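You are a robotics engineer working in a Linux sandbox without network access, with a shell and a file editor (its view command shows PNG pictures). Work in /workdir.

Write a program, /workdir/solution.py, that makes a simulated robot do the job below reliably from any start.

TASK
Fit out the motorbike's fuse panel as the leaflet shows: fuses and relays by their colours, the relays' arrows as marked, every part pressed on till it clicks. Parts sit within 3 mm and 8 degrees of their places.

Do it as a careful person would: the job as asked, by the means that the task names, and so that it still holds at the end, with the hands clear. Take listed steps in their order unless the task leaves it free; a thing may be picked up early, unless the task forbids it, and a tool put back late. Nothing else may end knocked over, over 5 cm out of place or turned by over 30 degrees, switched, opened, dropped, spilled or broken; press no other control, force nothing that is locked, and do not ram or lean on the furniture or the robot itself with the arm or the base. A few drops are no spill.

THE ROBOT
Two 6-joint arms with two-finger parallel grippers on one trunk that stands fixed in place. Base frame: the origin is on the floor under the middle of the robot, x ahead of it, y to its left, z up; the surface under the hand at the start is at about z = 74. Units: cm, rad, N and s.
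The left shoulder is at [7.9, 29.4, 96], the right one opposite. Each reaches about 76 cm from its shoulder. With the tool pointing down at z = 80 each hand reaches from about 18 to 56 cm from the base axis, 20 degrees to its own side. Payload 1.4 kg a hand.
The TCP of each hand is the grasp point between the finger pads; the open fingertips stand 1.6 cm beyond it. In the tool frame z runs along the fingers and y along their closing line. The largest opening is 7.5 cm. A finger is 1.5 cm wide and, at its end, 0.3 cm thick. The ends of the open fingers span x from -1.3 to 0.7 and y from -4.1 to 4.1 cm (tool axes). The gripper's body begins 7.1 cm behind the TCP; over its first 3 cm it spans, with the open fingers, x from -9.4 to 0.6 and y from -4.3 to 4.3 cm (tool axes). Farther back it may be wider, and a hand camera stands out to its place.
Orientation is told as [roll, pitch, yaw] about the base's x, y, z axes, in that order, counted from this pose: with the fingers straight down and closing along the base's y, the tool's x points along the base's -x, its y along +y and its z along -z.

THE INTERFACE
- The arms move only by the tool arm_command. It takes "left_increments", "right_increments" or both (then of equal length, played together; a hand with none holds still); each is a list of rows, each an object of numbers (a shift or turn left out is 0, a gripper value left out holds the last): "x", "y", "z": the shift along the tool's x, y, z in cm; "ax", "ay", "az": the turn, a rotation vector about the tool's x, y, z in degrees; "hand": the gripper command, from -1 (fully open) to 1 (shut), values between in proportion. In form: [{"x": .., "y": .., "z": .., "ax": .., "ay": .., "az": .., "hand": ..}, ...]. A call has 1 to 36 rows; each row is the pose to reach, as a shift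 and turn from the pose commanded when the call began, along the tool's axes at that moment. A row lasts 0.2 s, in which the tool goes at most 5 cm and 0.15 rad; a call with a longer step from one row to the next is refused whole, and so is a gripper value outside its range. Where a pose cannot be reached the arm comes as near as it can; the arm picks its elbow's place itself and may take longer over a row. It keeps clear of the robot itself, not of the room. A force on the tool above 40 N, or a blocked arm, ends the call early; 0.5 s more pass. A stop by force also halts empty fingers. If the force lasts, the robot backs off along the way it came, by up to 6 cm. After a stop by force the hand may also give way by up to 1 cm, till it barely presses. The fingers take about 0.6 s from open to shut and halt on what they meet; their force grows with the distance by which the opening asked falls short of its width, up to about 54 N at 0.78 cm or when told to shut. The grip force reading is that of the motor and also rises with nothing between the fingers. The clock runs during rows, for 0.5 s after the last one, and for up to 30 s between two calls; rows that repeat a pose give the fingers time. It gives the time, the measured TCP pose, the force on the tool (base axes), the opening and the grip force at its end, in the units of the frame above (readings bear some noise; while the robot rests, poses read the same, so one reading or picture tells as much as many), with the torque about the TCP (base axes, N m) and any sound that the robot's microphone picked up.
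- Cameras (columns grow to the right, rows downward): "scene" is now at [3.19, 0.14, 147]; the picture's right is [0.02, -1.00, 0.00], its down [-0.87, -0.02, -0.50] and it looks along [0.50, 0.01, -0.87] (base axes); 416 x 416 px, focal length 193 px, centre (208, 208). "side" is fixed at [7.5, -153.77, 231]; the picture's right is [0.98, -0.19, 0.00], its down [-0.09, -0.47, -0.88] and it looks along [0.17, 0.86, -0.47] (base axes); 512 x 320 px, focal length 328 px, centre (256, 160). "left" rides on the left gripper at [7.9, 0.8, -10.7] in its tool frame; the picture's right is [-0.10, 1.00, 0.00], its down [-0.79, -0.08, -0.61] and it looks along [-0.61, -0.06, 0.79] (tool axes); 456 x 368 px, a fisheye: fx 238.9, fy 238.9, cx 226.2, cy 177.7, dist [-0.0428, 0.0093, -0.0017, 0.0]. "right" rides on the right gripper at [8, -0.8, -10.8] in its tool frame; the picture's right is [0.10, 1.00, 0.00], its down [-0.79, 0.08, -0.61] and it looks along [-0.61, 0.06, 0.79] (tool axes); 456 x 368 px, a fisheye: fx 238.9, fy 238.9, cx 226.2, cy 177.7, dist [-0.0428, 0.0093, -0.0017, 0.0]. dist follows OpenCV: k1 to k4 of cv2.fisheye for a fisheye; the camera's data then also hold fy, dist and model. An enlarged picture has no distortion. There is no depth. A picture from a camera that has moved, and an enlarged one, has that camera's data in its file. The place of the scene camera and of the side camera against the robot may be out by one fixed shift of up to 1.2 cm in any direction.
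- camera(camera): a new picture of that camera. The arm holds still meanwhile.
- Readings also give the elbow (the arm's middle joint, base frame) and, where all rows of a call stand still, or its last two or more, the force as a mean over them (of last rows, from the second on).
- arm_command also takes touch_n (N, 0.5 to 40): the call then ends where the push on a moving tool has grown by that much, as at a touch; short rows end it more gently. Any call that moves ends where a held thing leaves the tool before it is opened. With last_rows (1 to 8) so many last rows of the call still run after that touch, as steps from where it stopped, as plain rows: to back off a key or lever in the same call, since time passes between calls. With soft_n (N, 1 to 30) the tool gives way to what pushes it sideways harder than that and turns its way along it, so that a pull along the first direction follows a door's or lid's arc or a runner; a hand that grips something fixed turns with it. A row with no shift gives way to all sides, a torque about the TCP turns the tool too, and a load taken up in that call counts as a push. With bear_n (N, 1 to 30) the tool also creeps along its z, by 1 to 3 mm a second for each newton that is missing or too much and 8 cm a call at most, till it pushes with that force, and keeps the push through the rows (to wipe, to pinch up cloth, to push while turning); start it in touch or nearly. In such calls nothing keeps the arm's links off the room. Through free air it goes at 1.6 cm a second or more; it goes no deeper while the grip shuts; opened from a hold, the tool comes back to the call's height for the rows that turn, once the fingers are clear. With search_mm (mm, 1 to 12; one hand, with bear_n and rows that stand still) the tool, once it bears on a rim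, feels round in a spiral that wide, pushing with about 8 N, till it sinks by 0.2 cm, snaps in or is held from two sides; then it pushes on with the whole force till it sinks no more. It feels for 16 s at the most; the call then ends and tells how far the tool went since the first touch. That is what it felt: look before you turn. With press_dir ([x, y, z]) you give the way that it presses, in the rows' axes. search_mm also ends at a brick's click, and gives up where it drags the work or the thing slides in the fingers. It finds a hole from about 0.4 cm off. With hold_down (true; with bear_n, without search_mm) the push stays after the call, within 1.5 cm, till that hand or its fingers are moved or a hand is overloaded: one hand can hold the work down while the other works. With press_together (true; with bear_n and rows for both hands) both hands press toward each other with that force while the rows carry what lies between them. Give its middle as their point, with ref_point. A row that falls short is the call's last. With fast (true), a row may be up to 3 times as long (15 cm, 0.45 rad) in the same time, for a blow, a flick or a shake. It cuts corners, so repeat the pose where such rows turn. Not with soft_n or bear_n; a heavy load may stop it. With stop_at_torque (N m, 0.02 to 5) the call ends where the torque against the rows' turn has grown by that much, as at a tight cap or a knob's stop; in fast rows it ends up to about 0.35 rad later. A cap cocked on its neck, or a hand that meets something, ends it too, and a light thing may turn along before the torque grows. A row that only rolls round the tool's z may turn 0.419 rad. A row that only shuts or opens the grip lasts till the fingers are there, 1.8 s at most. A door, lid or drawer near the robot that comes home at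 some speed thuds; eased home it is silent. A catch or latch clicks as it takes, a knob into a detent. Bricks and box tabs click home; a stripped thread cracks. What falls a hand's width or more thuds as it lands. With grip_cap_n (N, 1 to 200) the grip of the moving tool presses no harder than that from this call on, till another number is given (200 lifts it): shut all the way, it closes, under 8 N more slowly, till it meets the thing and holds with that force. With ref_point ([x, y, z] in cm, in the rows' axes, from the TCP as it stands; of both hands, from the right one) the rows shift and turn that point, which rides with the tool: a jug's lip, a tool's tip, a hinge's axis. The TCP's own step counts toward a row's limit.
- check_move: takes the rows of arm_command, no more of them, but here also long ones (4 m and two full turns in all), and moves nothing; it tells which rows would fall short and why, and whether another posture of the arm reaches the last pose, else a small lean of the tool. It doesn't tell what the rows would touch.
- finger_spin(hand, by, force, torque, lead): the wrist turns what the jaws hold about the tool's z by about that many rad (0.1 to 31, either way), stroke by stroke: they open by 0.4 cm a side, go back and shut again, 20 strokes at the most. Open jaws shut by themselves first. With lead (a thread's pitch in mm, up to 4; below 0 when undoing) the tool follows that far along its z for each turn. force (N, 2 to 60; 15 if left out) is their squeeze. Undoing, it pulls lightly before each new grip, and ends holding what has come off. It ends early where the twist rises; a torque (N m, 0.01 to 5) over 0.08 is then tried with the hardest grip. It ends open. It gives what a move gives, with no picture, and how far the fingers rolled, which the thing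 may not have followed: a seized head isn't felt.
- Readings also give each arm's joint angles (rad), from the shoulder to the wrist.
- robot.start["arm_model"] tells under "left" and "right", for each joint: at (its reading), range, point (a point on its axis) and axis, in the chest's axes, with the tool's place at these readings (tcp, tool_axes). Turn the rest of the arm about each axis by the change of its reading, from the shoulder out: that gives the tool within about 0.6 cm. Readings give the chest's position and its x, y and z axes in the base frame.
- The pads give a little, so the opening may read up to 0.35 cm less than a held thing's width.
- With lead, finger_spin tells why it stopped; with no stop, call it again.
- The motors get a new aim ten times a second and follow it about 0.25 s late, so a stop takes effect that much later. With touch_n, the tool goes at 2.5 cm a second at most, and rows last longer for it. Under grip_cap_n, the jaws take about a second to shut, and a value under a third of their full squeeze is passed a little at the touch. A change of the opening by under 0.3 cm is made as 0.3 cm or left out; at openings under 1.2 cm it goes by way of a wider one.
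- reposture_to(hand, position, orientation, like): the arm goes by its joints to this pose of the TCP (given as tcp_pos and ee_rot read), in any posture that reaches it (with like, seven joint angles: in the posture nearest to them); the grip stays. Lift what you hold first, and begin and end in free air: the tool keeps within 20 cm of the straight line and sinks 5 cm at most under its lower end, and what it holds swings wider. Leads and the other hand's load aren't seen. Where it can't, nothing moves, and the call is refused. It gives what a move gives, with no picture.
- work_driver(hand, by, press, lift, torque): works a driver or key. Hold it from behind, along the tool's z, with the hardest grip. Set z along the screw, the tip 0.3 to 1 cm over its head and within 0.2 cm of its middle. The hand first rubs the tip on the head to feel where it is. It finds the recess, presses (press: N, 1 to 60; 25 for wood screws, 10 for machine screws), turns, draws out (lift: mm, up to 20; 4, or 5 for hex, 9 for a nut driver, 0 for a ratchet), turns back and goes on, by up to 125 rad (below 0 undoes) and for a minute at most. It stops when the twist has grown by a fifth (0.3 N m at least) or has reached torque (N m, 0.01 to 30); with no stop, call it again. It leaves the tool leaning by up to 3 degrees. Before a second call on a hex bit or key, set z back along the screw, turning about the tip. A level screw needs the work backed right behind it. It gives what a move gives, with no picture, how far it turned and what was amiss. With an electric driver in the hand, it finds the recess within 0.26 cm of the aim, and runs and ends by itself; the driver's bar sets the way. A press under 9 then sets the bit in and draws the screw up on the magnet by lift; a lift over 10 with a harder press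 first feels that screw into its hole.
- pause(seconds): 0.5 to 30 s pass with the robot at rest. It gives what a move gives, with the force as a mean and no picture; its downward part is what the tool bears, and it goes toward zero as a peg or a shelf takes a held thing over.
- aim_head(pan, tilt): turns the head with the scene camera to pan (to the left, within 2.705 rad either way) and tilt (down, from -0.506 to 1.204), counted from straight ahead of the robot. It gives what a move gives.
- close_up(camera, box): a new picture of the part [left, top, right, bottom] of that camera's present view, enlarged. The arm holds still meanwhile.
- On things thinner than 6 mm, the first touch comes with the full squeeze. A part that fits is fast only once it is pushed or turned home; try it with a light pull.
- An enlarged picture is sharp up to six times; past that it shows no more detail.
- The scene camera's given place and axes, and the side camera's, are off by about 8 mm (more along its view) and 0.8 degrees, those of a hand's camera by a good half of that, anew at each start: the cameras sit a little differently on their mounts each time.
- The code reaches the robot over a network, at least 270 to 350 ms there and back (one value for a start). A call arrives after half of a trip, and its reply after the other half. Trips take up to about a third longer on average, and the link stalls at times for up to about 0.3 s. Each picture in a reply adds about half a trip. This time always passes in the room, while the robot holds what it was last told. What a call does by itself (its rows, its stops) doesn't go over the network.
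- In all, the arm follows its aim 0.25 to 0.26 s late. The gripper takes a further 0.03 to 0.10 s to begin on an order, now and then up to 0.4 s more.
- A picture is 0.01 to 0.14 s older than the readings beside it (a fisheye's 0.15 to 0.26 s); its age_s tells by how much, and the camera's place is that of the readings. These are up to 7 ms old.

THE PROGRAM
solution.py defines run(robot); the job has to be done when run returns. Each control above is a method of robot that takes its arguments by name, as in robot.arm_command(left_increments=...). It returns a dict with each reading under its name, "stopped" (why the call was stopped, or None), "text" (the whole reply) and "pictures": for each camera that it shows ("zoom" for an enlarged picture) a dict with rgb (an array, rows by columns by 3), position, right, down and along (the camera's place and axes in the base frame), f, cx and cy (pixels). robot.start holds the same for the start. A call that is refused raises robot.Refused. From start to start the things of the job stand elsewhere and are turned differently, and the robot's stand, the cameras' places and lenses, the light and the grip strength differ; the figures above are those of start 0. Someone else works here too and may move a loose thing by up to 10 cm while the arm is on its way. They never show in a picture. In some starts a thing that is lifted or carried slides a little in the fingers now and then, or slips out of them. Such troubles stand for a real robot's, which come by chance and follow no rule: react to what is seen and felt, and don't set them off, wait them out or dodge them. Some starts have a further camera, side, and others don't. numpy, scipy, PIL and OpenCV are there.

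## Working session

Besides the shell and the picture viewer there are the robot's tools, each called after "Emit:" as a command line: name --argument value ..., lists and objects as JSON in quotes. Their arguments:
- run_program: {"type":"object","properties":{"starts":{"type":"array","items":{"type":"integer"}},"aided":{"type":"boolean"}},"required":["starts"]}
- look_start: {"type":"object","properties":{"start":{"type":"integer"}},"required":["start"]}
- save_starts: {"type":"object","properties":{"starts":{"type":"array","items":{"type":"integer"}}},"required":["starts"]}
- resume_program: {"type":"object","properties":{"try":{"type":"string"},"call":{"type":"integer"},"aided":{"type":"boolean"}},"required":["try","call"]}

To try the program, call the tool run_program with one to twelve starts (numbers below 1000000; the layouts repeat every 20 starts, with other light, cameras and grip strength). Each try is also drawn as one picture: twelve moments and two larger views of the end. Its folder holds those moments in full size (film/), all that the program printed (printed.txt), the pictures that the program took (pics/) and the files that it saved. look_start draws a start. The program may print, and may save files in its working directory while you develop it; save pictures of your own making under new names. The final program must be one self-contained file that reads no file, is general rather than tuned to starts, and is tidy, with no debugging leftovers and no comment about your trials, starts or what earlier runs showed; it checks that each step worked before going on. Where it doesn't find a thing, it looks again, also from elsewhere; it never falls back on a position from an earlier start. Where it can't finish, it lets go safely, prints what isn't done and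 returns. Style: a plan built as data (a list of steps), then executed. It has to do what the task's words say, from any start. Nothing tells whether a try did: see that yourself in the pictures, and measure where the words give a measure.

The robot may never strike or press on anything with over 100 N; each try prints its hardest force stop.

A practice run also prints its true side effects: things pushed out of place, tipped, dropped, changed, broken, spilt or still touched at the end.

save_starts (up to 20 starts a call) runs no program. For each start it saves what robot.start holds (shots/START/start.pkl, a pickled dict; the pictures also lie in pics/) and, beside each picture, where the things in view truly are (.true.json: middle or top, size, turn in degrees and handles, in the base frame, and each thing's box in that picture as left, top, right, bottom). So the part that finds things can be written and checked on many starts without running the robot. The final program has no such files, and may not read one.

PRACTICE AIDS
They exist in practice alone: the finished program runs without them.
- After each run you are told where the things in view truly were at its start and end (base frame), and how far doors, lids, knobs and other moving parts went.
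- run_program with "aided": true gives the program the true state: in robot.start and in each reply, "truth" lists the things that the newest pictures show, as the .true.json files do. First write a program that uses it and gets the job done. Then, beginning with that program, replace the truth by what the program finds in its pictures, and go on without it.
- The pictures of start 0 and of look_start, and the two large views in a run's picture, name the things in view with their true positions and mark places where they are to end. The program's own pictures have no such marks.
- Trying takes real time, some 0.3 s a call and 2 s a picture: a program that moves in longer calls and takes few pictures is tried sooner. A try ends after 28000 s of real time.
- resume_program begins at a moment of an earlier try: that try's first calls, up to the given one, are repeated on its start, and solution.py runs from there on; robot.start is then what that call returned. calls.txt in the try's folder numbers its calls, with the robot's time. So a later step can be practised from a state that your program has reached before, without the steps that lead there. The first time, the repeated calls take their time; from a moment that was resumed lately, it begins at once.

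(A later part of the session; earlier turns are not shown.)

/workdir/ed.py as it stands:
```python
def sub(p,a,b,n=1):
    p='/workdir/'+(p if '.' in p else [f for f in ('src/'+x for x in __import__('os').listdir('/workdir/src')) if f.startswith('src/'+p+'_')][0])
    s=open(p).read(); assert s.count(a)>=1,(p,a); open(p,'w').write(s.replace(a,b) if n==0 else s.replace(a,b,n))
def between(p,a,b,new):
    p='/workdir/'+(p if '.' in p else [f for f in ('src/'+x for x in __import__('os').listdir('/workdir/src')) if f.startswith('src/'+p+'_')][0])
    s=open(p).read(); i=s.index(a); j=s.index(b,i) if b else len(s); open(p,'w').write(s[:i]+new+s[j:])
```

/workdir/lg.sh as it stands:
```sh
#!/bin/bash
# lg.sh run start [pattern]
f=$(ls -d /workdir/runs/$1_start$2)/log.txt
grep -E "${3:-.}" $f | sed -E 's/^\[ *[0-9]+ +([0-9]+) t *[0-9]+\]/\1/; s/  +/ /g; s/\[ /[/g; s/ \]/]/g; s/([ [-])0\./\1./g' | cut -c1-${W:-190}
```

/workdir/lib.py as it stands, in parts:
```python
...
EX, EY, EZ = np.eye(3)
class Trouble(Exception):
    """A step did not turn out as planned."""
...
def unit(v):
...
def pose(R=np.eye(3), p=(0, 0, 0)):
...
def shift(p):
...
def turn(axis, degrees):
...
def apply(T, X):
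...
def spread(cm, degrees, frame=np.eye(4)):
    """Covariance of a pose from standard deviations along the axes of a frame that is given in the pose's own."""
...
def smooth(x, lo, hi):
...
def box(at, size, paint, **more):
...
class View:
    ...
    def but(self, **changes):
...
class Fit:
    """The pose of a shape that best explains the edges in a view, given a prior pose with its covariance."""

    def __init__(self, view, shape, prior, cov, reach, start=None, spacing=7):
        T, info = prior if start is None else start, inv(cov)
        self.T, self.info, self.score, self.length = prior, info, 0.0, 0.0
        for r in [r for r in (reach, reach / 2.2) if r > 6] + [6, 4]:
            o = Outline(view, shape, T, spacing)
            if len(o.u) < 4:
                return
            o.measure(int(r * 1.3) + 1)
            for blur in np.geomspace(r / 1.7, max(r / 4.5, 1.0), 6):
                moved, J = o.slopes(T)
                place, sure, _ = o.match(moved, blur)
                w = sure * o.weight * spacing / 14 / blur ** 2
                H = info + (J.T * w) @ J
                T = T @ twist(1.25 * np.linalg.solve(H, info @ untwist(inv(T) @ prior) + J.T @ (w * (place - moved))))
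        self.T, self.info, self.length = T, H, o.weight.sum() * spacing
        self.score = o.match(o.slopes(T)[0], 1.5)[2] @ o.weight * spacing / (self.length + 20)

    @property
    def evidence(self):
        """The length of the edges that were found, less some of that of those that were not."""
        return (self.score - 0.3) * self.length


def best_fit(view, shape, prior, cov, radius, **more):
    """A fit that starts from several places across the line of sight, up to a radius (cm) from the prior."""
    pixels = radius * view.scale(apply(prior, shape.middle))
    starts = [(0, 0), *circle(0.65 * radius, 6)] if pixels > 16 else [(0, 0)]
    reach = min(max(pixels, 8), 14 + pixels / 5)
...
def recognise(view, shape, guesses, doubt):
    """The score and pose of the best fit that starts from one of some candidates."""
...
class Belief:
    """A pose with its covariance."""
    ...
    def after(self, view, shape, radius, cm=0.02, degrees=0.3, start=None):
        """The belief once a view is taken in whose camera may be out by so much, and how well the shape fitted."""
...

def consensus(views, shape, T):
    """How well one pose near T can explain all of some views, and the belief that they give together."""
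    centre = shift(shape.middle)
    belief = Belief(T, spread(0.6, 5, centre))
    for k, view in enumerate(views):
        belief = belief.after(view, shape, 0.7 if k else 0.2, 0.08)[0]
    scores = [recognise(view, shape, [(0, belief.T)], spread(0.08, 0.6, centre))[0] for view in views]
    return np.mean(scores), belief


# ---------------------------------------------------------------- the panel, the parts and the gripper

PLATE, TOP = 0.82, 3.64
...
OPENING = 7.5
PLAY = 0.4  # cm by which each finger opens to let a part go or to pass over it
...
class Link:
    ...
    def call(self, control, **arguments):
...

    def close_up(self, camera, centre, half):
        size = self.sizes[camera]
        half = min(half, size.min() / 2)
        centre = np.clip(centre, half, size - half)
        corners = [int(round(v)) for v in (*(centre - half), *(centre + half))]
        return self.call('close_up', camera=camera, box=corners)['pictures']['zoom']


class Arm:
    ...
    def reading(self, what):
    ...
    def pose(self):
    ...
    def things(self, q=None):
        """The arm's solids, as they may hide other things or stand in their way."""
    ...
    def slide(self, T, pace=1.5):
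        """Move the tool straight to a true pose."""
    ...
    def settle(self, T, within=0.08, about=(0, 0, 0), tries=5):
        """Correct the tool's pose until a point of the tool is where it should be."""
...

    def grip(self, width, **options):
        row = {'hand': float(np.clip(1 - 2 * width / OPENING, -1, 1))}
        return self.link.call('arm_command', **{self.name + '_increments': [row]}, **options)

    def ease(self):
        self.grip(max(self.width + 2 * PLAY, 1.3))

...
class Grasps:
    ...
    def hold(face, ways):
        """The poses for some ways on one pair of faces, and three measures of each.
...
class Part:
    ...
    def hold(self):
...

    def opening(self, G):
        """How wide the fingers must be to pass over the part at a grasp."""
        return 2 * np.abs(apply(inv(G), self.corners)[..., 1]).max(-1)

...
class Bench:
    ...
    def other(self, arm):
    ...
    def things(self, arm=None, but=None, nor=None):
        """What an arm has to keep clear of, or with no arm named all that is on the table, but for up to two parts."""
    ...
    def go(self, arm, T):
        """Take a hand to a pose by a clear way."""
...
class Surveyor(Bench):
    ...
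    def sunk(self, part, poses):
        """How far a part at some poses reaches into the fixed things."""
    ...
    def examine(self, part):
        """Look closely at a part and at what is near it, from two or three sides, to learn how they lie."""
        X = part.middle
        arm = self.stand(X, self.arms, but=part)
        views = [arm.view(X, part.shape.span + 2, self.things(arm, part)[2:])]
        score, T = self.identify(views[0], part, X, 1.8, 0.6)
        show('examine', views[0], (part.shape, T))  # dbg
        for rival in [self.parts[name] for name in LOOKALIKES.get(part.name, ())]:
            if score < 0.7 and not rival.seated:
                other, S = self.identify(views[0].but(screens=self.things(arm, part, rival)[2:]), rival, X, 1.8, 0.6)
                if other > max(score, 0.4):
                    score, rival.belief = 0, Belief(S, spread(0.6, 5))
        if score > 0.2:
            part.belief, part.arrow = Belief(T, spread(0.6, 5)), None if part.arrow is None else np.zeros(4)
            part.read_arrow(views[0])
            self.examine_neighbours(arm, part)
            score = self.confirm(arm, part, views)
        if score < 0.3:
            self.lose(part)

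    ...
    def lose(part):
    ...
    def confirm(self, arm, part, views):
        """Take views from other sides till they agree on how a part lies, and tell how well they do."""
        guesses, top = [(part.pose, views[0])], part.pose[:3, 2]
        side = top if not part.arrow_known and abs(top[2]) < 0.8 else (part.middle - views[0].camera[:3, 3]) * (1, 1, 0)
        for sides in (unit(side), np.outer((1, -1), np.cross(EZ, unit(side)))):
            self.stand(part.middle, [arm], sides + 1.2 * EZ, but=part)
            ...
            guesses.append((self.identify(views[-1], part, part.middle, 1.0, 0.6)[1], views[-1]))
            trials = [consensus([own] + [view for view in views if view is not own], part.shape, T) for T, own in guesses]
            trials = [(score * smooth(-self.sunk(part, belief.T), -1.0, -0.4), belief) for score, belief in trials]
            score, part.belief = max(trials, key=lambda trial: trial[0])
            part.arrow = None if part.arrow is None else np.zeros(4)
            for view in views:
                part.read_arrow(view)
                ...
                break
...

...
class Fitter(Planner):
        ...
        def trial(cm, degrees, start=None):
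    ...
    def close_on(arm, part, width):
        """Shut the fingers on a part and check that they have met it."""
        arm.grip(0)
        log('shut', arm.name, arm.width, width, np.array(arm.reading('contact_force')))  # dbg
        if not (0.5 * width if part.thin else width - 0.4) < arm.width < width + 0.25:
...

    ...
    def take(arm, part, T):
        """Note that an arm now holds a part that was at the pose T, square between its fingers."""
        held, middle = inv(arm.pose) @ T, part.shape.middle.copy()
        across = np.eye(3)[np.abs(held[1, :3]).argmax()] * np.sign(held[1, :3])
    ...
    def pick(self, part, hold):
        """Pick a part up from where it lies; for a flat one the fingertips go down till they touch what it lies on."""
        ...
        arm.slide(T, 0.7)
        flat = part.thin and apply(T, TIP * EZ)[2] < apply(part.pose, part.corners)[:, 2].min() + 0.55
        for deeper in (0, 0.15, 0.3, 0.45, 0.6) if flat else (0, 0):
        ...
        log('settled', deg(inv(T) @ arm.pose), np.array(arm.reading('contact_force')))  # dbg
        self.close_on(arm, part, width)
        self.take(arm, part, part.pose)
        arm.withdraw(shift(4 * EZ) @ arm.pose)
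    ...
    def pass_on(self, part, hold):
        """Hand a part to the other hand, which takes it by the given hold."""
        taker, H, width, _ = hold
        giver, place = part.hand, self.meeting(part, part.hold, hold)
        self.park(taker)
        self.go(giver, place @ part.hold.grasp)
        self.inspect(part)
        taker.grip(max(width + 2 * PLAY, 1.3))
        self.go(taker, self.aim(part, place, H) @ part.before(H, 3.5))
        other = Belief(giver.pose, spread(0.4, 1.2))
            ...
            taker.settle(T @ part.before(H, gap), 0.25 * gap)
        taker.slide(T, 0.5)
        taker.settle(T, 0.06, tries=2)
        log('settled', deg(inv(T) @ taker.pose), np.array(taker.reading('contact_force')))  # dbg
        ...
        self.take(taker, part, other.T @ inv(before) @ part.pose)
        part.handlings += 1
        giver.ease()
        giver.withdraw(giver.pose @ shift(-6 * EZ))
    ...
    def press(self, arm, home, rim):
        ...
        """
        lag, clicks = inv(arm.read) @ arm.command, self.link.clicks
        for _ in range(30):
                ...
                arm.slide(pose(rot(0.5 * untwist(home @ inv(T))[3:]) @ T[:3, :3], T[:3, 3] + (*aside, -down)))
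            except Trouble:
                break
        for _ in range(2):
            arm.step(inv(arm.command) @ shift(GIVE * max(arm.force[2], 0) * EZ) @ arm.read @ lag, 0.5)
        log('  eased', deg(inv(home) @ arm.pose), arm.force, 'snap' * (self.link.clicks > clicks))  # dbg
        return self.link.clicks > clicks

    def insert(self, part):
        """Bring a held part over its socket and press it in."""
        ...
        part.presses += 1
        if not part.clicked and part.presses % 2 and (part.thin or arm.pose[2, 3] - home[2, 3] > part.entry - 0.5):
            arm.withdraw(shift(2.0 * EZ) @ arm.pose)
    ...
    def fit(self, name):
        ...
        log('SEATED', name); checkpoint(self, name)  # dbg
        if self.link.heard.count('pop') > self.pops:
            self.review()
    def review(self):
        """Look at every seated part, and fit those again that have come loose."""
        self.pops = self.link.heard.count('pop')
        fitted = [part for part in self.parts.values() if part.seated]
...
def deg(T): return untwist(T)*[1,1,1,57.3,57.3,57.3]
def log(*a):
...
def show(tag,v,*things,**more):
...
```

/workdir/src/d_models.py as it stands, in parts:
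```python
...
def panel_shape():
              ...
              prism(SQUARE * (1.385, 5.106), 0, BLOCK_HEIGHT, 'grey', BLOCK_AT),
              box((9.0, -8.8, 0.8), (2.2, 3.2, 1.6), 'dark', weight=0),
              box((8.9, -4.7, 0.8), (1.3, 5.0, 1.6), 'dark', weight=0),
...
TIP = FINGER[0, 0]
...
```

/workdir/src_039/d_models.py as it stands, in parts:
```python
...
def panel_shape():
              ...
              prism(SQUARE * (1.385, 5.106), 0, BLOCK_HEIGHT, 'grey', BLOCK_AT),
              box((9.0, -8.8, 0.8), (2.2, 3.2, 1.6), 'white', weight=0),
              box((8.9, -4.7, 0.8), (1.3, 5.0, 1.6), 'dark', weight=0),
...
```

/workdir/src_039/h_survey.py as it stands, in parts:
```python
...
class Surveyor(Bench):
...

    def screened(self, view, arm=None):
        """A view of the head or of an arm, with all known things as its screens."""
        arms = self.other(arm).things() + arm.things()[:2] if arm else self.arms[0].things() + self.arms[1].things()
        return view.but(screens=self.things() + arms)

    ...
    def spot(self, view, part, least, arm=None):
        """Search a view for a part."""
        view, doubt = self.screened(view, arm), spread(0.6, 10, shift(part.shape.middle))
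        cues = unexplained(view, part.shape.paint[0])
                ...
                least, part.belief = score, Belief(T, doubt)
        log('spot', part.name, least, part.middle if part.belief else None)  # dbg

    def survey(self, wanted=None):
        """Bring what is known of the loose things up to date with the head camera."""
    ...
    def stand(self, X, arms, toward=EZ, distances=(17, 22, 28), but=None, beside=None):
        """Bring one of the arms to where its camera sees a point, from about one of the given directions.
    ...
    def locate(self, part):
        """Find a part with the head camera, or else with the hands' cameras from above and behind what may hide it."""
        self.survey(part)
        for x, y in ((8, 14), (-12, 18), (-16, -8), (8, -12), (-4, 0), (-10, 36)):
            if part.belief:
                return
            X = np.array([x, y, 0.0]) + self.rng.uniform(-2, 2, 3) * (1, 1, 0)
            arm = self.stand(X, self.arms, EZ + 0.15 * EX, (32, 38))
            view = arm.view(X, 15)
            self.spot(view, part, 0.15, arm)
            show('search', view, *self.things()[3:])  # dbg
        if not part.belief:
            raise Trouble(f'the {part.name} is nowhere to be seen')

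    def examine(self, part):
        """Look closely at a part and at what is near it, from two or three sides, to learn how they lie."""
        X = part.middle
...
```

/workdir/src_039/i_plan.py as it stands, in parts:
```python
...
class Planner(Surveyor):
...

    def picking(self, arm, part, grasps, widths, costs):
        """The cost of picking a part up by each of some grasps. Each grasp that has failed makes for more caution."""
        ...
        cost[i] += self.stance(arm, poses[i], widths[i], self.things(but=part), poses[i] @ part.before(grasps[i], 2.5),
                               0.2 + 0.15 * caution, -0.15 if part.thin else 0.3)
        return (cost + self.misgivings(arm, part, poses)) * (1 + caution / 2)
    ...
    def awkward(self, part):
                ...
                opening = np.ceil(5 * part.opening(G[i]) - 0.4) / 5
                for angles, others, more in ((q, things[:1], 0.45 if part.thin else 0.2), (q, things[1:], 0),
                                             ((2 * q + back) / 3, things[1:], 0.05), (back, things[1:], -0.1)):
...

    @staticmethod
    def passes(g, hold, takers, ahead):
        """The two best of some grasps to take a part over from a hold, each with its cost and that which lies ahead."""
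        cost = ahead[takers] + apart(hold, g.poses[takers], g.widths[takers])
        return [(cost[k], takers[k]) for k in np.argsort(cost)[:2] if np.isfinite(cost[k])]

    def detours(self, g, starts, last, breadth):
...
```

```bash
cd /workdir && (python3 t_survey.py -q $(cat /tmp/sv.txt) > /tmp/sv_out.txt 2>&1 &) ; for s in "45 825 880" "51 800 850" "51 280 345"; do set -- $s; W=240 ./lg.sh 039 $1 "TROUBLE|SEATED|chain|settled|shut|look |confirm|STOP|TEXT|awk|resting|FAILED" | awk -v a=$2 -v b=$3 '$1>=a && $1<=b' | cut -c1-200; echo; done
```

```text
828 SEATED green fuse
837 confirm red fuse [.85 .85] [-12.17 29.44 .52] [.99 .17 .]
837 chain red fuse 6.52 [('left', [.0, 1.0, .3], [-1.0, .0, .0], [.0, .4, -.5]), ('right', [-.5, .0, -.9], [.0, -1.0, .0], [-.0, .0, .8])] [1.5]
840 look red fuse .73 1008 .94 [-12.05 29.45 .51] [.01 . .12 .13 -.32 -.31]
845 look red fuse .7 1172 .93 [-12.08 29.62 .42] [-.17 .1 . -.33 -.13 -.11]
848 settled [.12 .01 -.25 .17 .23 .2] [.5 -.2 10.3]
849 shut left .0 1.87 [-1.7 -.5 8.4]
849 TROUBLE the left hand missed the red fuse
860 confirm red fuse [.82 .82] [-12.05 29.77 .54] [.99 .17 .01]
860 chain red fuse 13.75 [('left', [.3, 1.0, .0], [.0, .0, -1.0], [.4, .2, .3]), ('right', [.0, -1.0, -.1], [-1.0, .0, .0], [-.0, -.1, .6]), ('left', [-.3, .0, -1.0], [.0, -1.0, .0], [.1, -.0, .8])] [
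860 chain red fuse 8.93 [('left', [.0, 1.0, -.3], [-1.0, .0, .0], [.0, .3, 1.0]), ('right', [.7, .0, .7], [.0, 1.0, .0], [1.0, .0, -.3]), ('left', [-.1, .0, -1.0], [.0, -1.0, .0], [.4, -.0, .8])] [1.2
863 look red fuse .83 992 1.0 [-12.1 29.82 .51] [-.05 .03 -.04 -.57 .15 -.09]
866 look red fuse .77 1231 1.0 [-12.11 29.8 .47] [.01 .04 -.01 .25 .08 .04]
874 settled [.11 .04 -.09 -.05 .32 -.11] [5.2 .8 9.3]
875 shut left 1.77 1.87 [1.1 .7 8.3]
877 chain red fuse inf [] []
877 chain red fuse 6.09 [('left', [.0, .9, -.4], [-1.0, .0, .0], [.0, .2, .9]), ('right', [-.7, .0, .7], [.0, -1.0, .0], [-1.0, .0, -.3]), ('left', [.0, .0, -1.0], [.0, 1.0, .0], [-.3, .0, .8])] [1.4,

808 confirm blue fuse [.76 .76] [-9.45 -10.4 .4] [.2 -.98 .]
808 chain blue fuse 10.55 [('right', [.0, .9, -.5], [1.0, .0, .0], [.0, .0, .2]), ('left', [.1, .0, -1.0], [.0, 1.0, .0], [-.3, .0, .9])] [3.2]
808 chain blue fuse 10.39 [('right', [.0, .9, -.5], [1.0, .0, .0], [.0, .1, .2]), ('left', [.2, .0, -1.0], [.0, 1.0, .0], [-.2, .0, .9])] [3.1]
811 look blue fuse .74 799 .97 [-9.43 -10.39 .36] [-.02 .04 -.01 -.14 -.09 -.58]
815 look blue fuse .76 947 .96 [-9.52 -10.25 .38] [.07 -.02 -.15 . -.13 -.13]
821 settled [-.07 .01 -.6 .23 .37 .22] [.1 -4.5 14.8]
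822 shut right .0 1.87 [-.8 -.6 4.8]
822 TROUBLE the right hand missed the blue fuse
834 confirm blue fuse [.8 .79] [-9.84 -10.35 .5] [.21 -.98 -.06]
834 chain blue fuse 9.97 [('right', [.0, .9, .4], [1.0, .0, .0], [.0, .1, .2]), ('left', [-.2, .0, -1.0], [.0, -1.0, .0], [.1, -.0, .7])] [1.3]
834 chain blue fuse 9.71 [('right', [.0, .9, .4], [1.0, .0, .0], [.0, .1, .2]), ('left', [-.1, .0, -1.0], [.0, -1.0, .0], [.2, -.0, .7])] [1.7]
837 look blue fuse .81 911 1.0 [-9.88 -10.45 .54] [.06 -.04 .08 .75 .15 -1.67]
843 look blue fuse .75 1137 1.0 [-9.85 -10.44 .54] [-.03 .01 -.01 1.62 .15 .71]

280 SEATED white relay
289 confirm flasher can [.78 .78] [13.57 -2.63 1.49] [.09 -1. .]
289 chain flasher can inf [] []
289 chain flasher can inf [] []
289 awkward left 1.98 .41 [4. 131.01 .57 .11 -2.69 1.14] 43.25
289 awkward right 2.68 .3 [4. 70.28 .62 .02 -11.64 -1.22] 30.37
292 look flasher can .73 1650 1.0 [13.71 -2.54 1.58] [-.17 .03 -.07 -.1 -.22 .14]
298 look flasher can .73 1789 .99 [13.54 -2.54 1.43] [.23 . -.02 .09 .17 .07]
306 settled [-.01 -.12 .15 .26 -.2 -.26] [4.1 -.8 3.2]
307 shut left 2.85 3.0 [.1 .3 1.4]
309 chain flasher can 3.93 [('left', [.4, .7, .7], [-.9, .5, .0], [.3, .6, 1.5]), ('right', [.3, -.2, -1.0], [-.5, -.9, .0], [.6, -.3, 2.3])] [1.2]
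327 settled [-.05 .08 .07 -.14 -. -.04] [-1.9 -.9 .8]
328 shut right 2.85 3.0 [-.2 -.8 1.6]
335 TROUBLE the flasher can is not held as it should be
337 chain flasher can inf [] []
337 chain flasher can 5.27 [('right', [.2, -.2, -1.0], [-.7, -.7, .0], [.4, -.4, 2.2]), ('left', [-.4, -.7, .6], [-.9, .5, .0], [-.3, -.4, 2.5]), ('right', [-.3, .2, -.9], [.5, .9, .0], [-.5, .3, 2.1]
```

```bash
cd /workdir && sleep 330; cat /tmp/sv_out.txt | grep -v table | cut -c1-170; python3 - <<'E'
from ed import *
# consensus by evidence, with the part turned over as a rival
between('c','def consensus(',None,'''def consensus(views, shape, T):
    """How well one pose near T explains all of some views, by how long an outline, and the belief that they give."""
    centre = shift(shape.middle)
    belief, length = Belief(T, spread(0.6, 5, centre)), 0
    for k, view in enumerate(views):
        belief, fit = belief.after(view, shape, 0.7 if k else 0.2, 0.08)
        length += fit.length
    scores = [recognise(view, shape, [(0, belief.T)], spread(0.08, 0.6, centre))[0] for view in views]
    return np.mean(scores), length, belief


''')
between('h','            trials = [consensus([own]',"            part.arrow = None if part.arrow is None else np.zeros(4)\n            for view",'''            trials = [consensus([own] + [view for view in views if view is not own], part.shape, T @ over)
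                      for T, own in guesses for over in part.lookalikes]
            trials = [(score * smooth(-self.sunk(part, belief.T), -1.0, -0.4), length, belief)
                      for score, length, belief in trials]
            score, _, part.belief = max(trials, key=lambda trial: (trial[0] - 0.3) * trial[1])
''')
sub('h','''        if score < 0.3:
            self.lose(part)''','''        if score < max(0.45 - 0.03 * len(part.missed_at), 0.3):
            self.lose(part)''')
sub('f','''    def opening(self, G):''','''    @property
    def bottom(self):
        return apply(self.pose, self.corners)[:, 2].min()

    @property
    def lookalikes(self):
        """The turns that may be mistaken for none: a fuse on its head shows almost the outline of an upright one."""
        return [np.eye(4)] + [shift(self.shape.high[2] * EZ) @ turn(EX, 180)] * self.thin

    def opening(self, G):''')
sub('j','apply(T, TIP * EZ)[2] < apply(part.pose, part.corners)[:, 2].min() + 0.55','apply(T, TIP * EZ)[2] < part.bottom + 0.55')
sub('i','''                               0.2 + 0.15 * caution, -0.15 if part.thin else 0.3)''','''                               0.2 + 0.15 * caution, self.floor(part))''')
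sub('i','''    def picking(self, arm''','''    @staticmethod
    def floor(part):
        """How low the fingers may go at a pick. A part that seems just off the table shows where that seems to be."""
        return (-0.15 if part.thin else 0.3) + part.bottom * (part.bottom < 0.5)

    def picking(self, arm''')
sub('i',"((q, things[:1], 0.45 if part.thin else 0.2), (q, things[1:], 0),","((q, things[:1], 0.35 - self.floor(part)), (q, things[1:], 0),")
E
grep -n "0.35 - self.floor" -B3 -A6 src/i_plan.py
```

```text
28 18s 5 white re:0.2 blue rel:0.8 yellow f:0.2 green fu:0.2 red fuse:0.3 blue fus:0.3 flasher :0.3 ignition:0.2 lid:0.4
29 21s 5 white re:0.4 blue rel:0.4 yellow f:0.3 green fu:0.3 red fuse:0.2 blue fus:0.3 flasher :28.2 ignition:1.0 lid:0.7
30 17s 5 white re:0.3 blue rel:0.4 yellow f:0.3 green fu:0.3 red fuse:? blue fus:0.3 flasher :0.4 ignition:0.2 lid:0.4
31 17s 5 white re:0.3 blue rel:0.2 yellow f:0.3 green fu:0.2 red fuse:0.4 blue fus:0.2 flasher :9.2 ignition:0.3 lid:0.2
32 17s 5 white re:1.4 blue rel:0.3 yellow f:0.3 green fu:0.2 red fuse:0.3 blue fus:0.2 flasher :12.2 ignition:0.2 lid:0.4
33 18s 5 white re:0.3 blue rel:1.5 yellow f:0.3 green fu:0.2 red fuse:0.3 blue fus:0.2 flasher :0.2 ignition:0.2 lid:0.2
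34 18s 5 white re:0.3 blue rel:0.3 yellow f:0.3 green fu:0.3 red fuse:0.3 blue fus:0.3 flasher :26.5 ignition:0.6 lid:0.2
35 18s 5 white re:0.8 blue rel:0.3 yellow f:0.2 green fu:0.2 red fuse:0.3 blue fus:0.2 flasher :7.1 ignition:0.2 lid:0.4
36 18s 5 white re:0.3 blue rel:0.2 yellow f:0.2 green fu:0.2 red fuse:0.3 blue fus:0.2 flasher :14.9 ignition:0.3 lid:0.4
37 17s 5 white re:0.4 blue rel:0.3 yellow f:0.3 green fu:0.2 red fuse:0.3 blue fus:0.2 flasher :0.3 ignition:0.3 lid:0.6
38 21s 5 white re:0.3 blue rel:0.7 yellow f:0.3 green fu:0.2 red fuse:0.2 blue fus:0.2 flasher :18.0 ignition:0.2 lid:0.4
39 16s 5 white re:0.3 blue rel:0.2 yellow f:0.2 green fu:0.2 red fuse:0.2 blue fus:0.7 flasher :15.6 ignition:0.3 lid:0.5
20 15s 5 white re:0.3 blue rel:0.4 yellow f:0.2 green fu:0.2 red fuse:0.2 blue fus:0.2 flasher :0.4 ignition:0.2 lid:0.3
21 15s 5 white re:0.4 blue rel:0.3 yellow f:0.2 green fu:0.2 red fuse:0.3 blue fus:0.3 flasher :0.2 ignition:0.3 lid:0.3
22 16s 5 white re:0.2 blue rel:0.3 yellow f:0.3 green fu:0.2 red fuse:0.2 blue fus:0.2 flasher :0.2 ignition:0.3 lid:0.4
23 16s 5 white re:0.3 blue rel:0.3 yellow f:0.3 green fu:0.2 red fuse:0.3 blue fus:0.3 flasher :29.6 ignition:0.2 lid:0.3
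24 15s 5 white re:0.4 blue rel:0.3 yellow f:0.2 green fu:0.1 red fuse:0.2 blue fus:0.2 flasher :24.7 ignition:0.3 lid:0.3
25 16s 5 white re:0.9 blue rel:0.3 yellow f:0.3 green fu:0.3 red fuse:0.3 blue fus:0.2 flasher :7.2 ignition:0.3 lid:0.8
26 15s 5 white re:0.4 blue rel:0.3 yellow f:0.3 green fu:0.5 red fuse:0.2 blue fus:0.8 flasher :22.3 ignition:0.1 lid:0.5
27 20s 5 white re:1.1 blue rel:0.3 yellow f:0.2 green fu:0.3 red fuse:0.3 blue fus:0.3 flasher :25.9 ignition:0.2 lid:0.5
87-                cost += self.misgivings(arm, part, poses)
88-                i = np.argsort(cost - 20 * np.minimum(slack, 0.2))[:700]
89-                opening = np.ceil(5 * part.opening(G[i]) - 0.4) / 5
90:                for angles, others, more in ((q, things[:1], 0.35 - self.floor(part)), (q, things[1:], 0),
91-                                             ((2 * q + back) / 3, things[1:], 0.05), (back, things[1:], -0.1)):
92-                    gap = by_width(opening, lambda width, k: arm.room(angles[i[k]], others, hand_balls(width, 0, 0.3)))
93-                    slack[i] = np.minimum(slack[i], gap + more - 9 * (opening > OPENING - 0.6))
94-                cost += 20 * np.clip(0.45 - slack, 0, 0.5) ** 2 - 20 * np.minimum(slack - 0.05, 0)
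95-                i = i[np.argsort(cost[i])][:25]
96-                steps = self.rng.normal(size=(25, 24, 6)) * size * (0, 10, 0.1, 0.1, 7, 7) * (np.arange(24) > 0)[:, None]
```

```bash
cd /workdir && python3 - <<'E'
from ed import *
sub('d',"box((9.0, -8.8, 0.8), (2.2, 3.2, 1.6), 'dark', weight=0)","box((9.0, -8.8, 0.8), (2.2, 3.2, 1.6), 'white', weight=0)")
between('i','''    @staticmethod
    def floor(part):''','    def picking(self, arm','')
sub('i','self.floor(part))\n','(-0.15 if part.thin else 0.3) + part.table)\n')
sub('i',"((q, things[:1], 0.35 - self.floor(part)), (q, things[1:], 0),","((q, things[:1], (0.45 if part.thin else 0.2) - part.table), (q, things[1:], 0),")
sub('f','''    @property
    def lookalikes(self):''','''    @property
    def table(self):
        """The height at which the table seems to be, judged by the part if it lies on it."""
        return self.bottom * (self.bottom < 0.5)

    @property
    def lookalikes(self):''')
sub('f','def lookalikes(self)','def flips(self)'); sub('h','part.lookalikes','part.flips')
# search
sub('h','''        """Search a view for a part."""''','''        """Search a view for a part, believe the best match if it scores more than the least, and give the score to beat."""''')
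sub('h','''        log('spot', part.name, least, part.middle if part.belief else None)  # dbg
''','''        log('spot', part.name, least, part.middle if part.belief else None)  # dbg
        return least
''')
between('h','''        self.survey(part)
        for x, y in''','    def examine(self, part)','''        self.survey(part)
        best = 1.0 if part.belief else 0.15
        for x, y in ((8, 14), (8, -12), (-16, -8), (-4, 0), (-12, 18), (-10, 36)):
            if best > 0.45:
                return
            X = np.array([x, y, 0.0]) + self.rng.uniform(-2, 2, 3) * (1, 1, 0)
            arm = self.stand(X, self.arms, EZ + 0.15 * EX, (32, 38))
            view = arm.view(X, 15)
            best = self.spot(view, part, best, arm)
            show('search', view, *self.things()[3:])  # dbg
        if not part.belief:
            raise Trouble(f'the {part.name} is nowhere to be seen')

''')
sub('h','''    def screened(self, view, arm=None):
        """A view of the head or of an arm, with all known things as its screens."""''','''    def screened(self, view, arm=None, but=None):
        """A view of the head or of an arm, with all known things but a part as its screens."""''')
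sub('h','return view.but(screens=self.things() + arms)','return view.but(screens=self.things(but=but) + arms)')
sub('h','view, doubt = self.screened(view, arm), spread(0.6, 10','view, doubt = self.screened(view, arm, part), spread(0.6, 10')
# hand-over: go further after shutting on nothing
sub('j','''        taker.grip(max(width + 2 * PLAY, 1.3))
        self.go(taker''','''        taker.ease(width)
        self.go(taker''')
between('j','''        taker.slide(T, 0.5)
        taker.settle(T, 0.06, tries=2)''','''        part.handlings += 1
        giver.ease()''','''        for further in shift(np.outer((0, 0.3, 0.6), unit(apply(T, TIP * EZ) - (T @ taker.eye)[:3, 3]))):
            taker.ease(width)
            taker.slide(further @ T, 0.5)
            taker.settle(further @ T, 0.06, tries=2)
            log('settled', deg(inv(further @ T) @ taker.pose), np.array(taker.reading('contact_force')))  # dbg
            before = giver.pose
            taker.grip(0)
            if taker.width > 0.2:
                break
        self.take(taker, part, further @ other.T @ inv(before) @ part.pose, width)
''')
between('j','''    @staticmethod
    def close_on(''','''        held, middle = inv(arm.pose) @ T''','''    @staticmethod
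    def take(arm, part, T, width):
        """Check that shut fingers have met a part that was at the pose T, and note that it is now square between them."""
        log('shut', arm.name, arm.width, width, np.array(arm.reading('contact_force')))  # dbg
        if not (0.5 * width if part.thin else width - 0.4) < arm.width < width + 0.25:
            raise Trouble(f'the {arm.name} hand missed the {part.name}')
''')
sub('j','''        self.close_on(arm, part, width)
        self.take(arm, part, part.pose)''','''        arm.grip(0)
        self.take(arm, part, part.pose, width)''')
sub('e','''    def ease(self):
        self.grip(max(self.width + 2 * PLAY, 1.3))''','''    def ease(self, width=None):
        """Open the fingers a little beyond a width, or beyond what they hold."""
        self.grip(max((width or self.width) + 2 * PLAY, 1.3))''')
sub('e','''    def grip(self, width, **options):
        row = {'hand': float(np.clip(1 - 2 * width / OPENING, -1, 1))}
        return self.link.call('arm_command', **{self.name + '_increments': [row]}, **options)''','''    def grip(self, width):
        row = {'hand': float(np.clip(1 - 2 * width / OPENING, -1, 1))}
        self.link.call('arm_command', **{self.name + '_increments': [row]})''')
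sub('j','''        """Hand a part to the other hand, which takes it by the given hold."""''','''        """Hand a part to the other hand, which takes it by the given hold.

        Its camera tells distance least well, so after shutting on nothing it tries further along the line of sight.
        """''')
# press
sub('j',"lag, clicks = inv(arm.read) @ arm.command, self.link.clicks","lag, clicks, pops = inv(arm.read) @ arm.command, self.link.clicks, self.link.pops")
sub('j','''            except Trouble:
                break
        for _ in range(2):''','''            except Trouble:
                lag = inv(arm.read) @ shift(0.25 * EZ) @ arm.read
                break
        for _ in range(2):''')
sub('j','''        return self.link.clicks > clicks

    def insert''','''        return self.link.clicks > clicks and self.link.pops == pops

    def insert''')
sub('j','''        if not part.clicked and part.presses % 2 and (part.thin or arm.pose[2, 3] - home[2, 3] > part.entry - 0.5):''','''        sunk = part.entry + home[2, 3] - arm.pose[2, 3]
        if not part.clicked and (sunk < -0.3 or part.presses % 2 and (part.thin or sunk < 0.5)):''')
sub('j',"if self.link.heard.count('pop') > self.pops:","if self.link.pops > self.pops:")
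sub('j',"self.pops = self.link.heard.count('pop')","self.pops = self.link.pops")
sub('e','''    def close_up(self''','''    @property
    def pops(self):
        return self.heard.count('pop')

    def close_up(self''')
E
python3 build.py; grep -n "things(but=" src/h_survey.py | head; cat x_res.py; ls runs/039_start44/ck_* runs/039_start48/ck_* runs/039_start42/ck_* runs/039_start50/ck_* | grep -E "ignition|hover_yellow|white_relay" 
```

```text
2234 lines
81:        return view.but(screens=self.things(but=but) + arms)
161:            cost[i] += 4 * blocked(X, unit(eyes[i] - X), distance, self.things(but=but) + others)
CASES={30:('031',407,['flasher can']),32:('031',905,['lid']),33:('031',862,['blue fuse']),34:('031',592,['red fuse'])}
def run(robot):
    import glob
    s=start_number(); r,call,names=CASES[s]
    b=resumed(robot,glob.glob('/workdir/runs/%s_start%d/ck_%03d_*.pkl'%(r,s,call))[0])
    fresh=make_parts()
    for a in b.arms: a.trail=getattr(a,'trail',[])
    for k,p in b.parts.items():
        for key,val in vars(fresh[k]).items():
            if not hasattr(p,key): setattr(p,key,val)
    dev_run(b,[('fit the '+n,Fitter.fit,(n,)) for n in names])
runs/039_start42/ck_285_hover_white_relay.pkl
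runs/039_start42/ck_301_white_relay.pkl
runs/039_start42/ck_485_hover_ignition_unit.pkl
runs/039_start42/ck_501_ignition_unit.pkl
runs/039_start42/ck_716_hover_yellow_fuse.pkl
runs/039_start42/ck_859_hover_yellow_fuse.pkl
runs/039_start44/ck_329_hover_white_relay.pkl
runs/039_start44/ck_345_white_relay.pkl
runs/039_start44/ck_496_hover_ignition_unit.pkl
runs/039_start44/ck_510_ignition_unit.pkl
runs/039_start44/ck_581_hover_yellow_fuse.pkl
runs/039_start44/ck_647_hover_yellow_fuse.pkl
runs/039_start44/ck_927_hover_yellow_fuse.pkl
runs/039_start44/ck_964_hover_yellow_fuse.pkl
runs/039_start48/ck_310_hover_white_relay.pkl
runs/039_start48/ck_325_white_relay.pkl
runs/039_start48/ck_483_hover_ignition_unit.pkl
runs/039_start48/ck_499_ignition_unit.pkl
runs/039_start48/ck_611_hover_yellow_fuse.pkl
runs/039_start48/ck_651_hover_yellow_fuse.pkl
runs/039_start50/ck_306_hover_white_relay.pkl
runs/039_start50/ck_325_white_relay.pkl
runs/039_start50/ck_688_hover_ignition_unit.pkl
runs/039_start50/ck_704_ignition_unit.pkl
runs/039_start50/ck_774_hover_yellow_fuse.pkl
```

```bash
cd /workdir && python3 - <<'E'
from ed import *
sub('j','''            taker.ease(width)
            taker.slide(further''','''            taker.slide(further''')
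sub('j','''            if taker.width > 0.2:
                break
''','''            if taker.width > 0.2:
                break
            taker.ease(width)
''')
sub('x_res.py',"CASES={30:('031',407,['flasher can']),32:('031',905,['lid']),33:('031',862,['blue fuse']),34:('031',592,['red fuse'])}","CASES={48:('039',499,['yellow fuse']),44:('039',510,['yellow fuse']),42:('039',501,['yellow fuse']),50:('039',325,['flasher can'])}")
E
python3 build.py x_res.py; W=120 ./lg.sh 039 48 "." | awk '$1>=566 && $1<=578' | cut -c1-100 | awk '{print $1,$2,$3}' | uniq | tr '\n' ';'
```

```text
2246 lines
574 leaflet 83.0;577 identify yellow;578 identify green;578 stand fuse;
```

Emit:
resume_program --try "039_start48" --call 574

```text
start 48: the program ran to its end; ended at 1152 s after 10 calls; force stops 0; side effects: none; picture: runs/040_start48/film.png
truly, at the start (base frame, cm): yellow blade fuse middle [45.5, 37.4, 74.3], turned -159.0 degrees; red blade fuse middle [39.3, 33.7, 74.3], turned -149.0 degrees; blue blade fuse middle [46.5, 16.4, 74.3], turned -108.0 degrees; green blade fuse middle [36.2, 16.1, 74.3], turned 51.0 degrees; white relay middle [51.8, 34.5, 75.4], turned 57.0 degrees; blue relay middle [51.2, 22.9, 76.1], turned 90.0 degrees; flasher can middle [67.4, -9.7, 75.5], turned 91.0 degrees; red ignition unit middle [35.7, 6.6, 75.2], turned 44.0 degrees; clear fuse lid middle [38.7, -5.8, 75.2], turned -133.0 degrees; orange blade fuse middle [41.5, 22.0, 76.3], turned -90.0 degrees; fuse stand middle [41.5, 22.0, 75.0], turned -90.0 degrees; flasher stand middle [56.0, -7.5, 75.2], turned -90.0 degrees; relay stand middle [57.9, 27.7, 75.2], turned -88.0 degrees
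truly, at the end (base frame, cm): yellow blade fuse middle [37.8, 9.2, 74.9], turned -129.0 degrees; red blade fuse middle [39.3, 33.7, 74.3], turned -149.0 degrees; blue blade fuse middle [46.5, 16.4, 74.3], turned -108.0 degrees; green blade fuse middle [36.2, 16.1, 74.3], turned 51.0 degrees; blue relay middle [59.6, 10.9, 78.6], turned -90.0 degrees; flasher can middle [59.6, 4.1, 78.9], turned 90.0 degrees; red ignition unit middle [52.4, 4.1, 80.1], turned -90.0 degrees; clear fuse lid middle [38.7, -5.8, 75.2], turned -133.0 degrees; fuse stand middle [41.5, 22.0, 75.0], turned -90.0 degrees; flasher stand middle [56.0, -7.5, 75.2], turned -90.0 degrees; relay stand middle [57.9, 27.7, 75.2], turned -88.0 degrees; fuse panel leaflet middle [81.6, 9.4, 87.3], turned -92.0 degrees
CRASH fit the yellow fuse
```

```bash
cd /workdir && tail -22 runs/040_start48/log.txt | cut -c1-200
```

```text
[ 634 508 t1151] identify yellow fuse 0.57 [ 0.01 -0.05  1.  ]
[ 638 508 t1151]   leaning 0.59 [ 0.01 -0.04  1.  ]
[ 638 508 t1151] CRASH Traceback (most recent call last):
  File "solution.py", line 2223, in dev_run
    try: skill(b,*args)
         ~~~~~^^^^^^^^^
  File "solution.py", line 2095, in fit
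    self.advance(part)
    ~~~~~~~~~~~~^^^^^^
  File "solution.py", line 2059, in advance
    self.examine(part)
    ~~~~~~~~~~~~^^^^^^
  File "solution.py", line 1413, in examine
    score = self.confirm(arm, part, views)
  File "solution.py", line 1432, in confirm
    for T, own in guesses for over in part.flips]
                                      ^^^^^^^^^^
  File "solution.py", line 1006, in flips
    return [np.eye(4)] + [shift(self.shape.high[2] * EZ) @ turn(EX, 180)] * self.thin
                         ~~~~~~~~~~~~~~~~~~~~~~~~~~~~~~~~~~~~~~~~~~~~~~~~~^~~~~~~~~~~
TypeError: can't multiply sequence by non-int of type 'numpy.bool'
```

```bash
cd /workdir && python3 - <<'E'
from ed import *
sub('f',"return [np.eye(4)] + [shift(self.shape.high[2] * EZ) @ turn(EX, 180)] * self.thin","return [np.eye(4), shift(self.shape.high[2] * EZ) @ turn(EX, 180)] if self.thin else [np.eye(4)]")
E
python3 build.py x_res.py
```

```text
2246 lines
```

Emit:
resume_program --try "039_start48" --call 574

```text
start 48: the program ran to its end; ended at 1370 s after 120 calls; force stops 0; side effects: none; picture: runs/041_start48/film.png
truly, at the start (base frame, cm): yellow blade fuse middle [45.5, 37.4, 74.3], turned -159.0 degrees; red blade fuse middle [39.3, 33.7, 74.3], turned -149.0 degrees; blue blade fuse middle [46.5, 16.4, 74.3], turned -108.0 degrees; green blade fuse middle [36.2, 16.1, 74.3], turned 51.0 degrees; white relay middle [51.8, 34.5, 75.4], turned 57.0 degrees; blue relay middle [51.2, 22.9, 76.1], turned 90.0 degrees; flasher can middle [67.4, -9.7, 75.5], turned 91.0 degrees; red ignition unit middle [35.7, 6.6, 75.2], turned 44.0 degrees; clear fuse lid middle [38.7, -5.8, 75.2], turned -133.0 degrees; orange blade fuse middle [41.5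, 22.0, 76.3], turned -90.0 degrees; fuse stand middle [41.5, 22.0, 75.0], turned -90.0 degrees; flasher stand middle [56.0, -7.5, 75.2], turned -90.0 degrees; relay stand middle [57.9, 27.7, 75.2], turned -88.0 degrees
truly, at the end (base frame, cm): yellow blade fuse middle [52.5, 11.1, 78.7], turned -90.0 degrees; red blade fuse middle [39.3, 33.7, 74.3], turned -149.0 degrees; blue blade fuse middle [46.5, 16.4, 74.3], turned -108.0 degrees; green blade fuse middle [36.2, 16.1, 74.3], turned 51.0 degrees; white relay middle [59.6, 17.5, 78.6], turned -89.0 degrees; blue relay middle [59.6, 10.9, 78.6], turned -90.0 degrees; flasher can middle [59.6, 4.1, 78.9], turned 90.0 degrees; red ignition unit middle [52.4, 4.1, 80.1], turned -90.0 degrees; clear fuse lid middle [38.7, -5.8, 75.2], turned -133.0 degrees; orange blade fuse middle [41.5, 22.0, 76.3], turned -90.0 degrees
```

```bash
cd /workdir && W=220 ./lg.sh 041 48 "TROUBLE|SEATED|chain|settled|shut|look |confirm|STOP|TEXT|awk|resting|FAILED|CRASH|eased|check " | cut -c1-220
```

```text
508 confirm yellow fuse [.55 .56 .57 .56] [-18.51 -1.03 1.26] [-.01 -. -1.]
508 chain yellow fuse 4.48 [('right', [.0, .1, 1.0], [1.0, .0, .0], [.0, .0, .9]), ('left', [-.2, .0, -1.0], [.0, -1.0, .0], [.2, -.0, .8])] [1.9]
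513 look yellow fuse .67 983 .89 [-18.44 -1.54 .97] [-.38 -.35 .29 .13 -.14 .11]
515 look yellow fuse .63 1147 .9 [-18.45 -1.61 .93] [-.04 -.05 .04 .06 -.15 .11]
524 settled [.1 -.08 .48 .16 -.18 .2] [2.6 4.3 4.1]
525 shut right 1.74 1.87 [-2.3 -5.1 1.1]
527 chain yellow fuse inf [] []
527 chain yellow fuse inf [] []
527 chain yellow fuse 3.97 [('right', [.0, .0, 1.0], [1.0, .0, .0], [-.0, -.5, .8]), ('left', [-.2, .0, -1.0], [.0, -1.0, .0], [.2, -.0, .7])] [1.9]
527 resting yellow fuse [4.69] [-. -. -1. -15. -5. 1.47] .22
540 confirm yellow fuse [.84 .55 .84 .55] [-16. -3.23 .49] [.59 -.81 .01]
540 chain yellow fuse 4.21 [('right', [.0, 1.0, .0], [1.0, .0, .0], [.0, .2, .3]), ('left', [-.1, .0, -1.0], [.0, -1.0, .0], [.2, -.0, .7])] [2.0]
544 look yellow fuse .86 863 1.0 [-16. -3.66 .33] [.25 .17 .34 .17 .11 -.02]
549 look yellow fuse .84 1006 1.0 [-16.02 -3.82 .28] [.11 .05 .12 -.03 -.11 -.07]
558 settled [-.03 -.14 .35 .27 .16 -.05] [3.4 4.9 7.2]
559 shut right 1.74 1.87 [1.5 3.7 7.4]
561 chain yellow fuse 3.73 [('right', [.0, 1.0, .0], [1.0, .0, .0], [.0, .5, .3]), ('left', [.3, .0, -.9], [.0, 1.0, .0], [.1, .0, .9])] [1.3]
579 settled [-.05 -.09 .01 .21 -.04 .34] [-.2 .8 .7]
580 shut left .41 .5 [. -.1 .3]
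609 TEXT arm_command heard: snap
611 eased [-.25 .23 .01 .04 .66 -.04] [-4.54 1.03 -6.38] snap
615 check yellow fuse .68 320 [-.02 . .17 -1.23 .77 -.19] True
615 SEATED yellow fuse
```

Emit:
resume_program --try "039_start42" --call 501

```text
start 42: the program ran to its end; ended at 1171 s after 98 calls; force stops 0; side effects: none; picture: runs/042_start42/film.png
truly, at the start (base frame, cm): yellow blade fuse middle [31.3, 36.8, 74.3], turned 144.0 degrees; red blade fuse middle [38.0, 26.9, 74.3], turned 3.0 degrees; blue blade fuse middle [31.9, 8.0, 74.3], turned 77.0 degrees; green blade fuse middle [35.3, 15.0, 74.3], turned -146.0 degrees; white relay middle [58.0, 31.3, 75.4], turned 131.0 degrees; blue relay middle [41.1, 35.3, 75.4], turned 33.0 degrees; flasher can middle [54.4, 3.9, 77.0], turned 94.0 degrees; red ignition unit middle [24.4, 16.2, 75.2], turned -103.0 degrees; clear fuse lid middle [30.9, -8.7, 75.2], turned -6.0 degrees; orange blade fuse middle [31.5, 22.0, 76.3], turned -90.0 degrees; fuse stand middle [31.5, 22.0, 75.0], turned -90.0 degrees; flasher stand middle [46.0, -7.5, 75.2], turned -90.0 degrees; relay stand middle [49.3, 26.9, 75.2], turned -90.0 degrees; float chamber lid middle [53.7, 46.2, 77.2], turned -90.0 degrees; brass float middle [60.2, 41.5, 77.8], turned -90.0 degrees
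truly, at the end (base frame, cm): yellow blade fuse middle [42.4, 11.1, 78.7], turned 90.0 degrees; red blade fuse middle [38.0, 26.9, 74.3], turned 3.0 degrees; blue blade fuse middle [31.9, 8.0, 74.3], turned 77.0 degrees; green blade fuse middle [35.3, 15.0, 74.3], turned -146.0 degrees; white relay middle [49.6, 17.4, 78.6], turned -90.0 degrees; blue relay middle [49.6, 10.9, 78.6], turned -90.0 degrees; flasher can middle [49.6, 4.1, 78.9], turned 90.0 degrees; red ignition unit middle [42.4, 4.1, 80.1], turned 90.0 degrees; clear fuse lid middle [30.9, -8.7, 75.2], turned -6.0 degrees; float chamber lid middle [53.7, 46.2, 77.2], turned -90.0 degrees; black carburettor top middle [59.0, 51.5, 77.2], turned -90.0 degrees; orange blade fuse middle [31.5, 22.0, 76.3], turned -90.0 degrees; fuse stand middle [31.5, 22.0, 75.0], turned -90.0 degrees; brass float middle [60.2, 41.5, 77.8], turned -90.0 degrees; carburettor parts board middle [60.5, 46.5, 77.0], turned -90.0 degrees; relay stand middle [49.3, 26.9, 75.2], turned -90.0 degrees
```

Emit:
resume_program --try "039_start50" --call 325

```text
start 50: the program ran to its end; ended at 1400 s after 230 calls; force stops 0; side effects: none; picture: runs/043_start50/film.png
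truly, at the start (base frame, cm): yellow blade fuse middle [40.6, 29.3, 74.3], turned 162.0 degrees; blue blade fuse middle [30.9, 20.0, 74.3], turned 109.0 degrees; green blade fuse middle [30.9, -2.9, 74.3], turned 168.0 degrees; white relay middle [61.3, 15.1, 75.4], turned 149.0 degrees; blue relay middle [41.8, 16.9, 75.4], turned -77.0 degrees; flasher can middle [59.3, -7.2, 77.1], turned -92.0 degrees; red ignition unit middle [49.2, -23.3, 75.2], turned -179.0 degrees; clear fuse lid middle [36.5, -16.0, 75.2], turned -18.0 degrees; orange blade fuse middle [36.5, 12.0, 76.3], turned -90.0 degrees; fuse stand middle [36.5, 12.0, 75.0], turned -90.0 degrees; relay stand middle [51.0, 18.5, 75.2], turned -90.0 degrees; flasher stand middle [51.0, -17.5, 75.2], turned -90.0 degrees; float chamber lid middle [58.7, 36.2, 77.2], turned -90.0 degrees; brass float middle [65.2, 31.5, 77.8], turned -90.0 degrees
truly, at the end (base frame, cm): yellow blade fuse middle [40.6, 29.3, 74.3], turned 162.0 degrees; blue blade fuse middle [30.9, 20.0, 74.3], turned 109.0 degrees; green blade fuse middle [30.9, -2.9, 74.3], turned 168.0 degrees; white relay middle [54.6, 7.5, 78.6], turned -90.0 degrees; blue relay middle [54.6, 0.9, 78.6], turned -90.0 degrees; flasher can middle [54.6, -5.9, 78.9], turned 91.0 degrees; red ignition unit middle [49.2, -23.3, 75.2], turned -179.0 degrees; clear fuse lid middle [36.5, -16.0, 75.2], turned -18.0 degrees
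```

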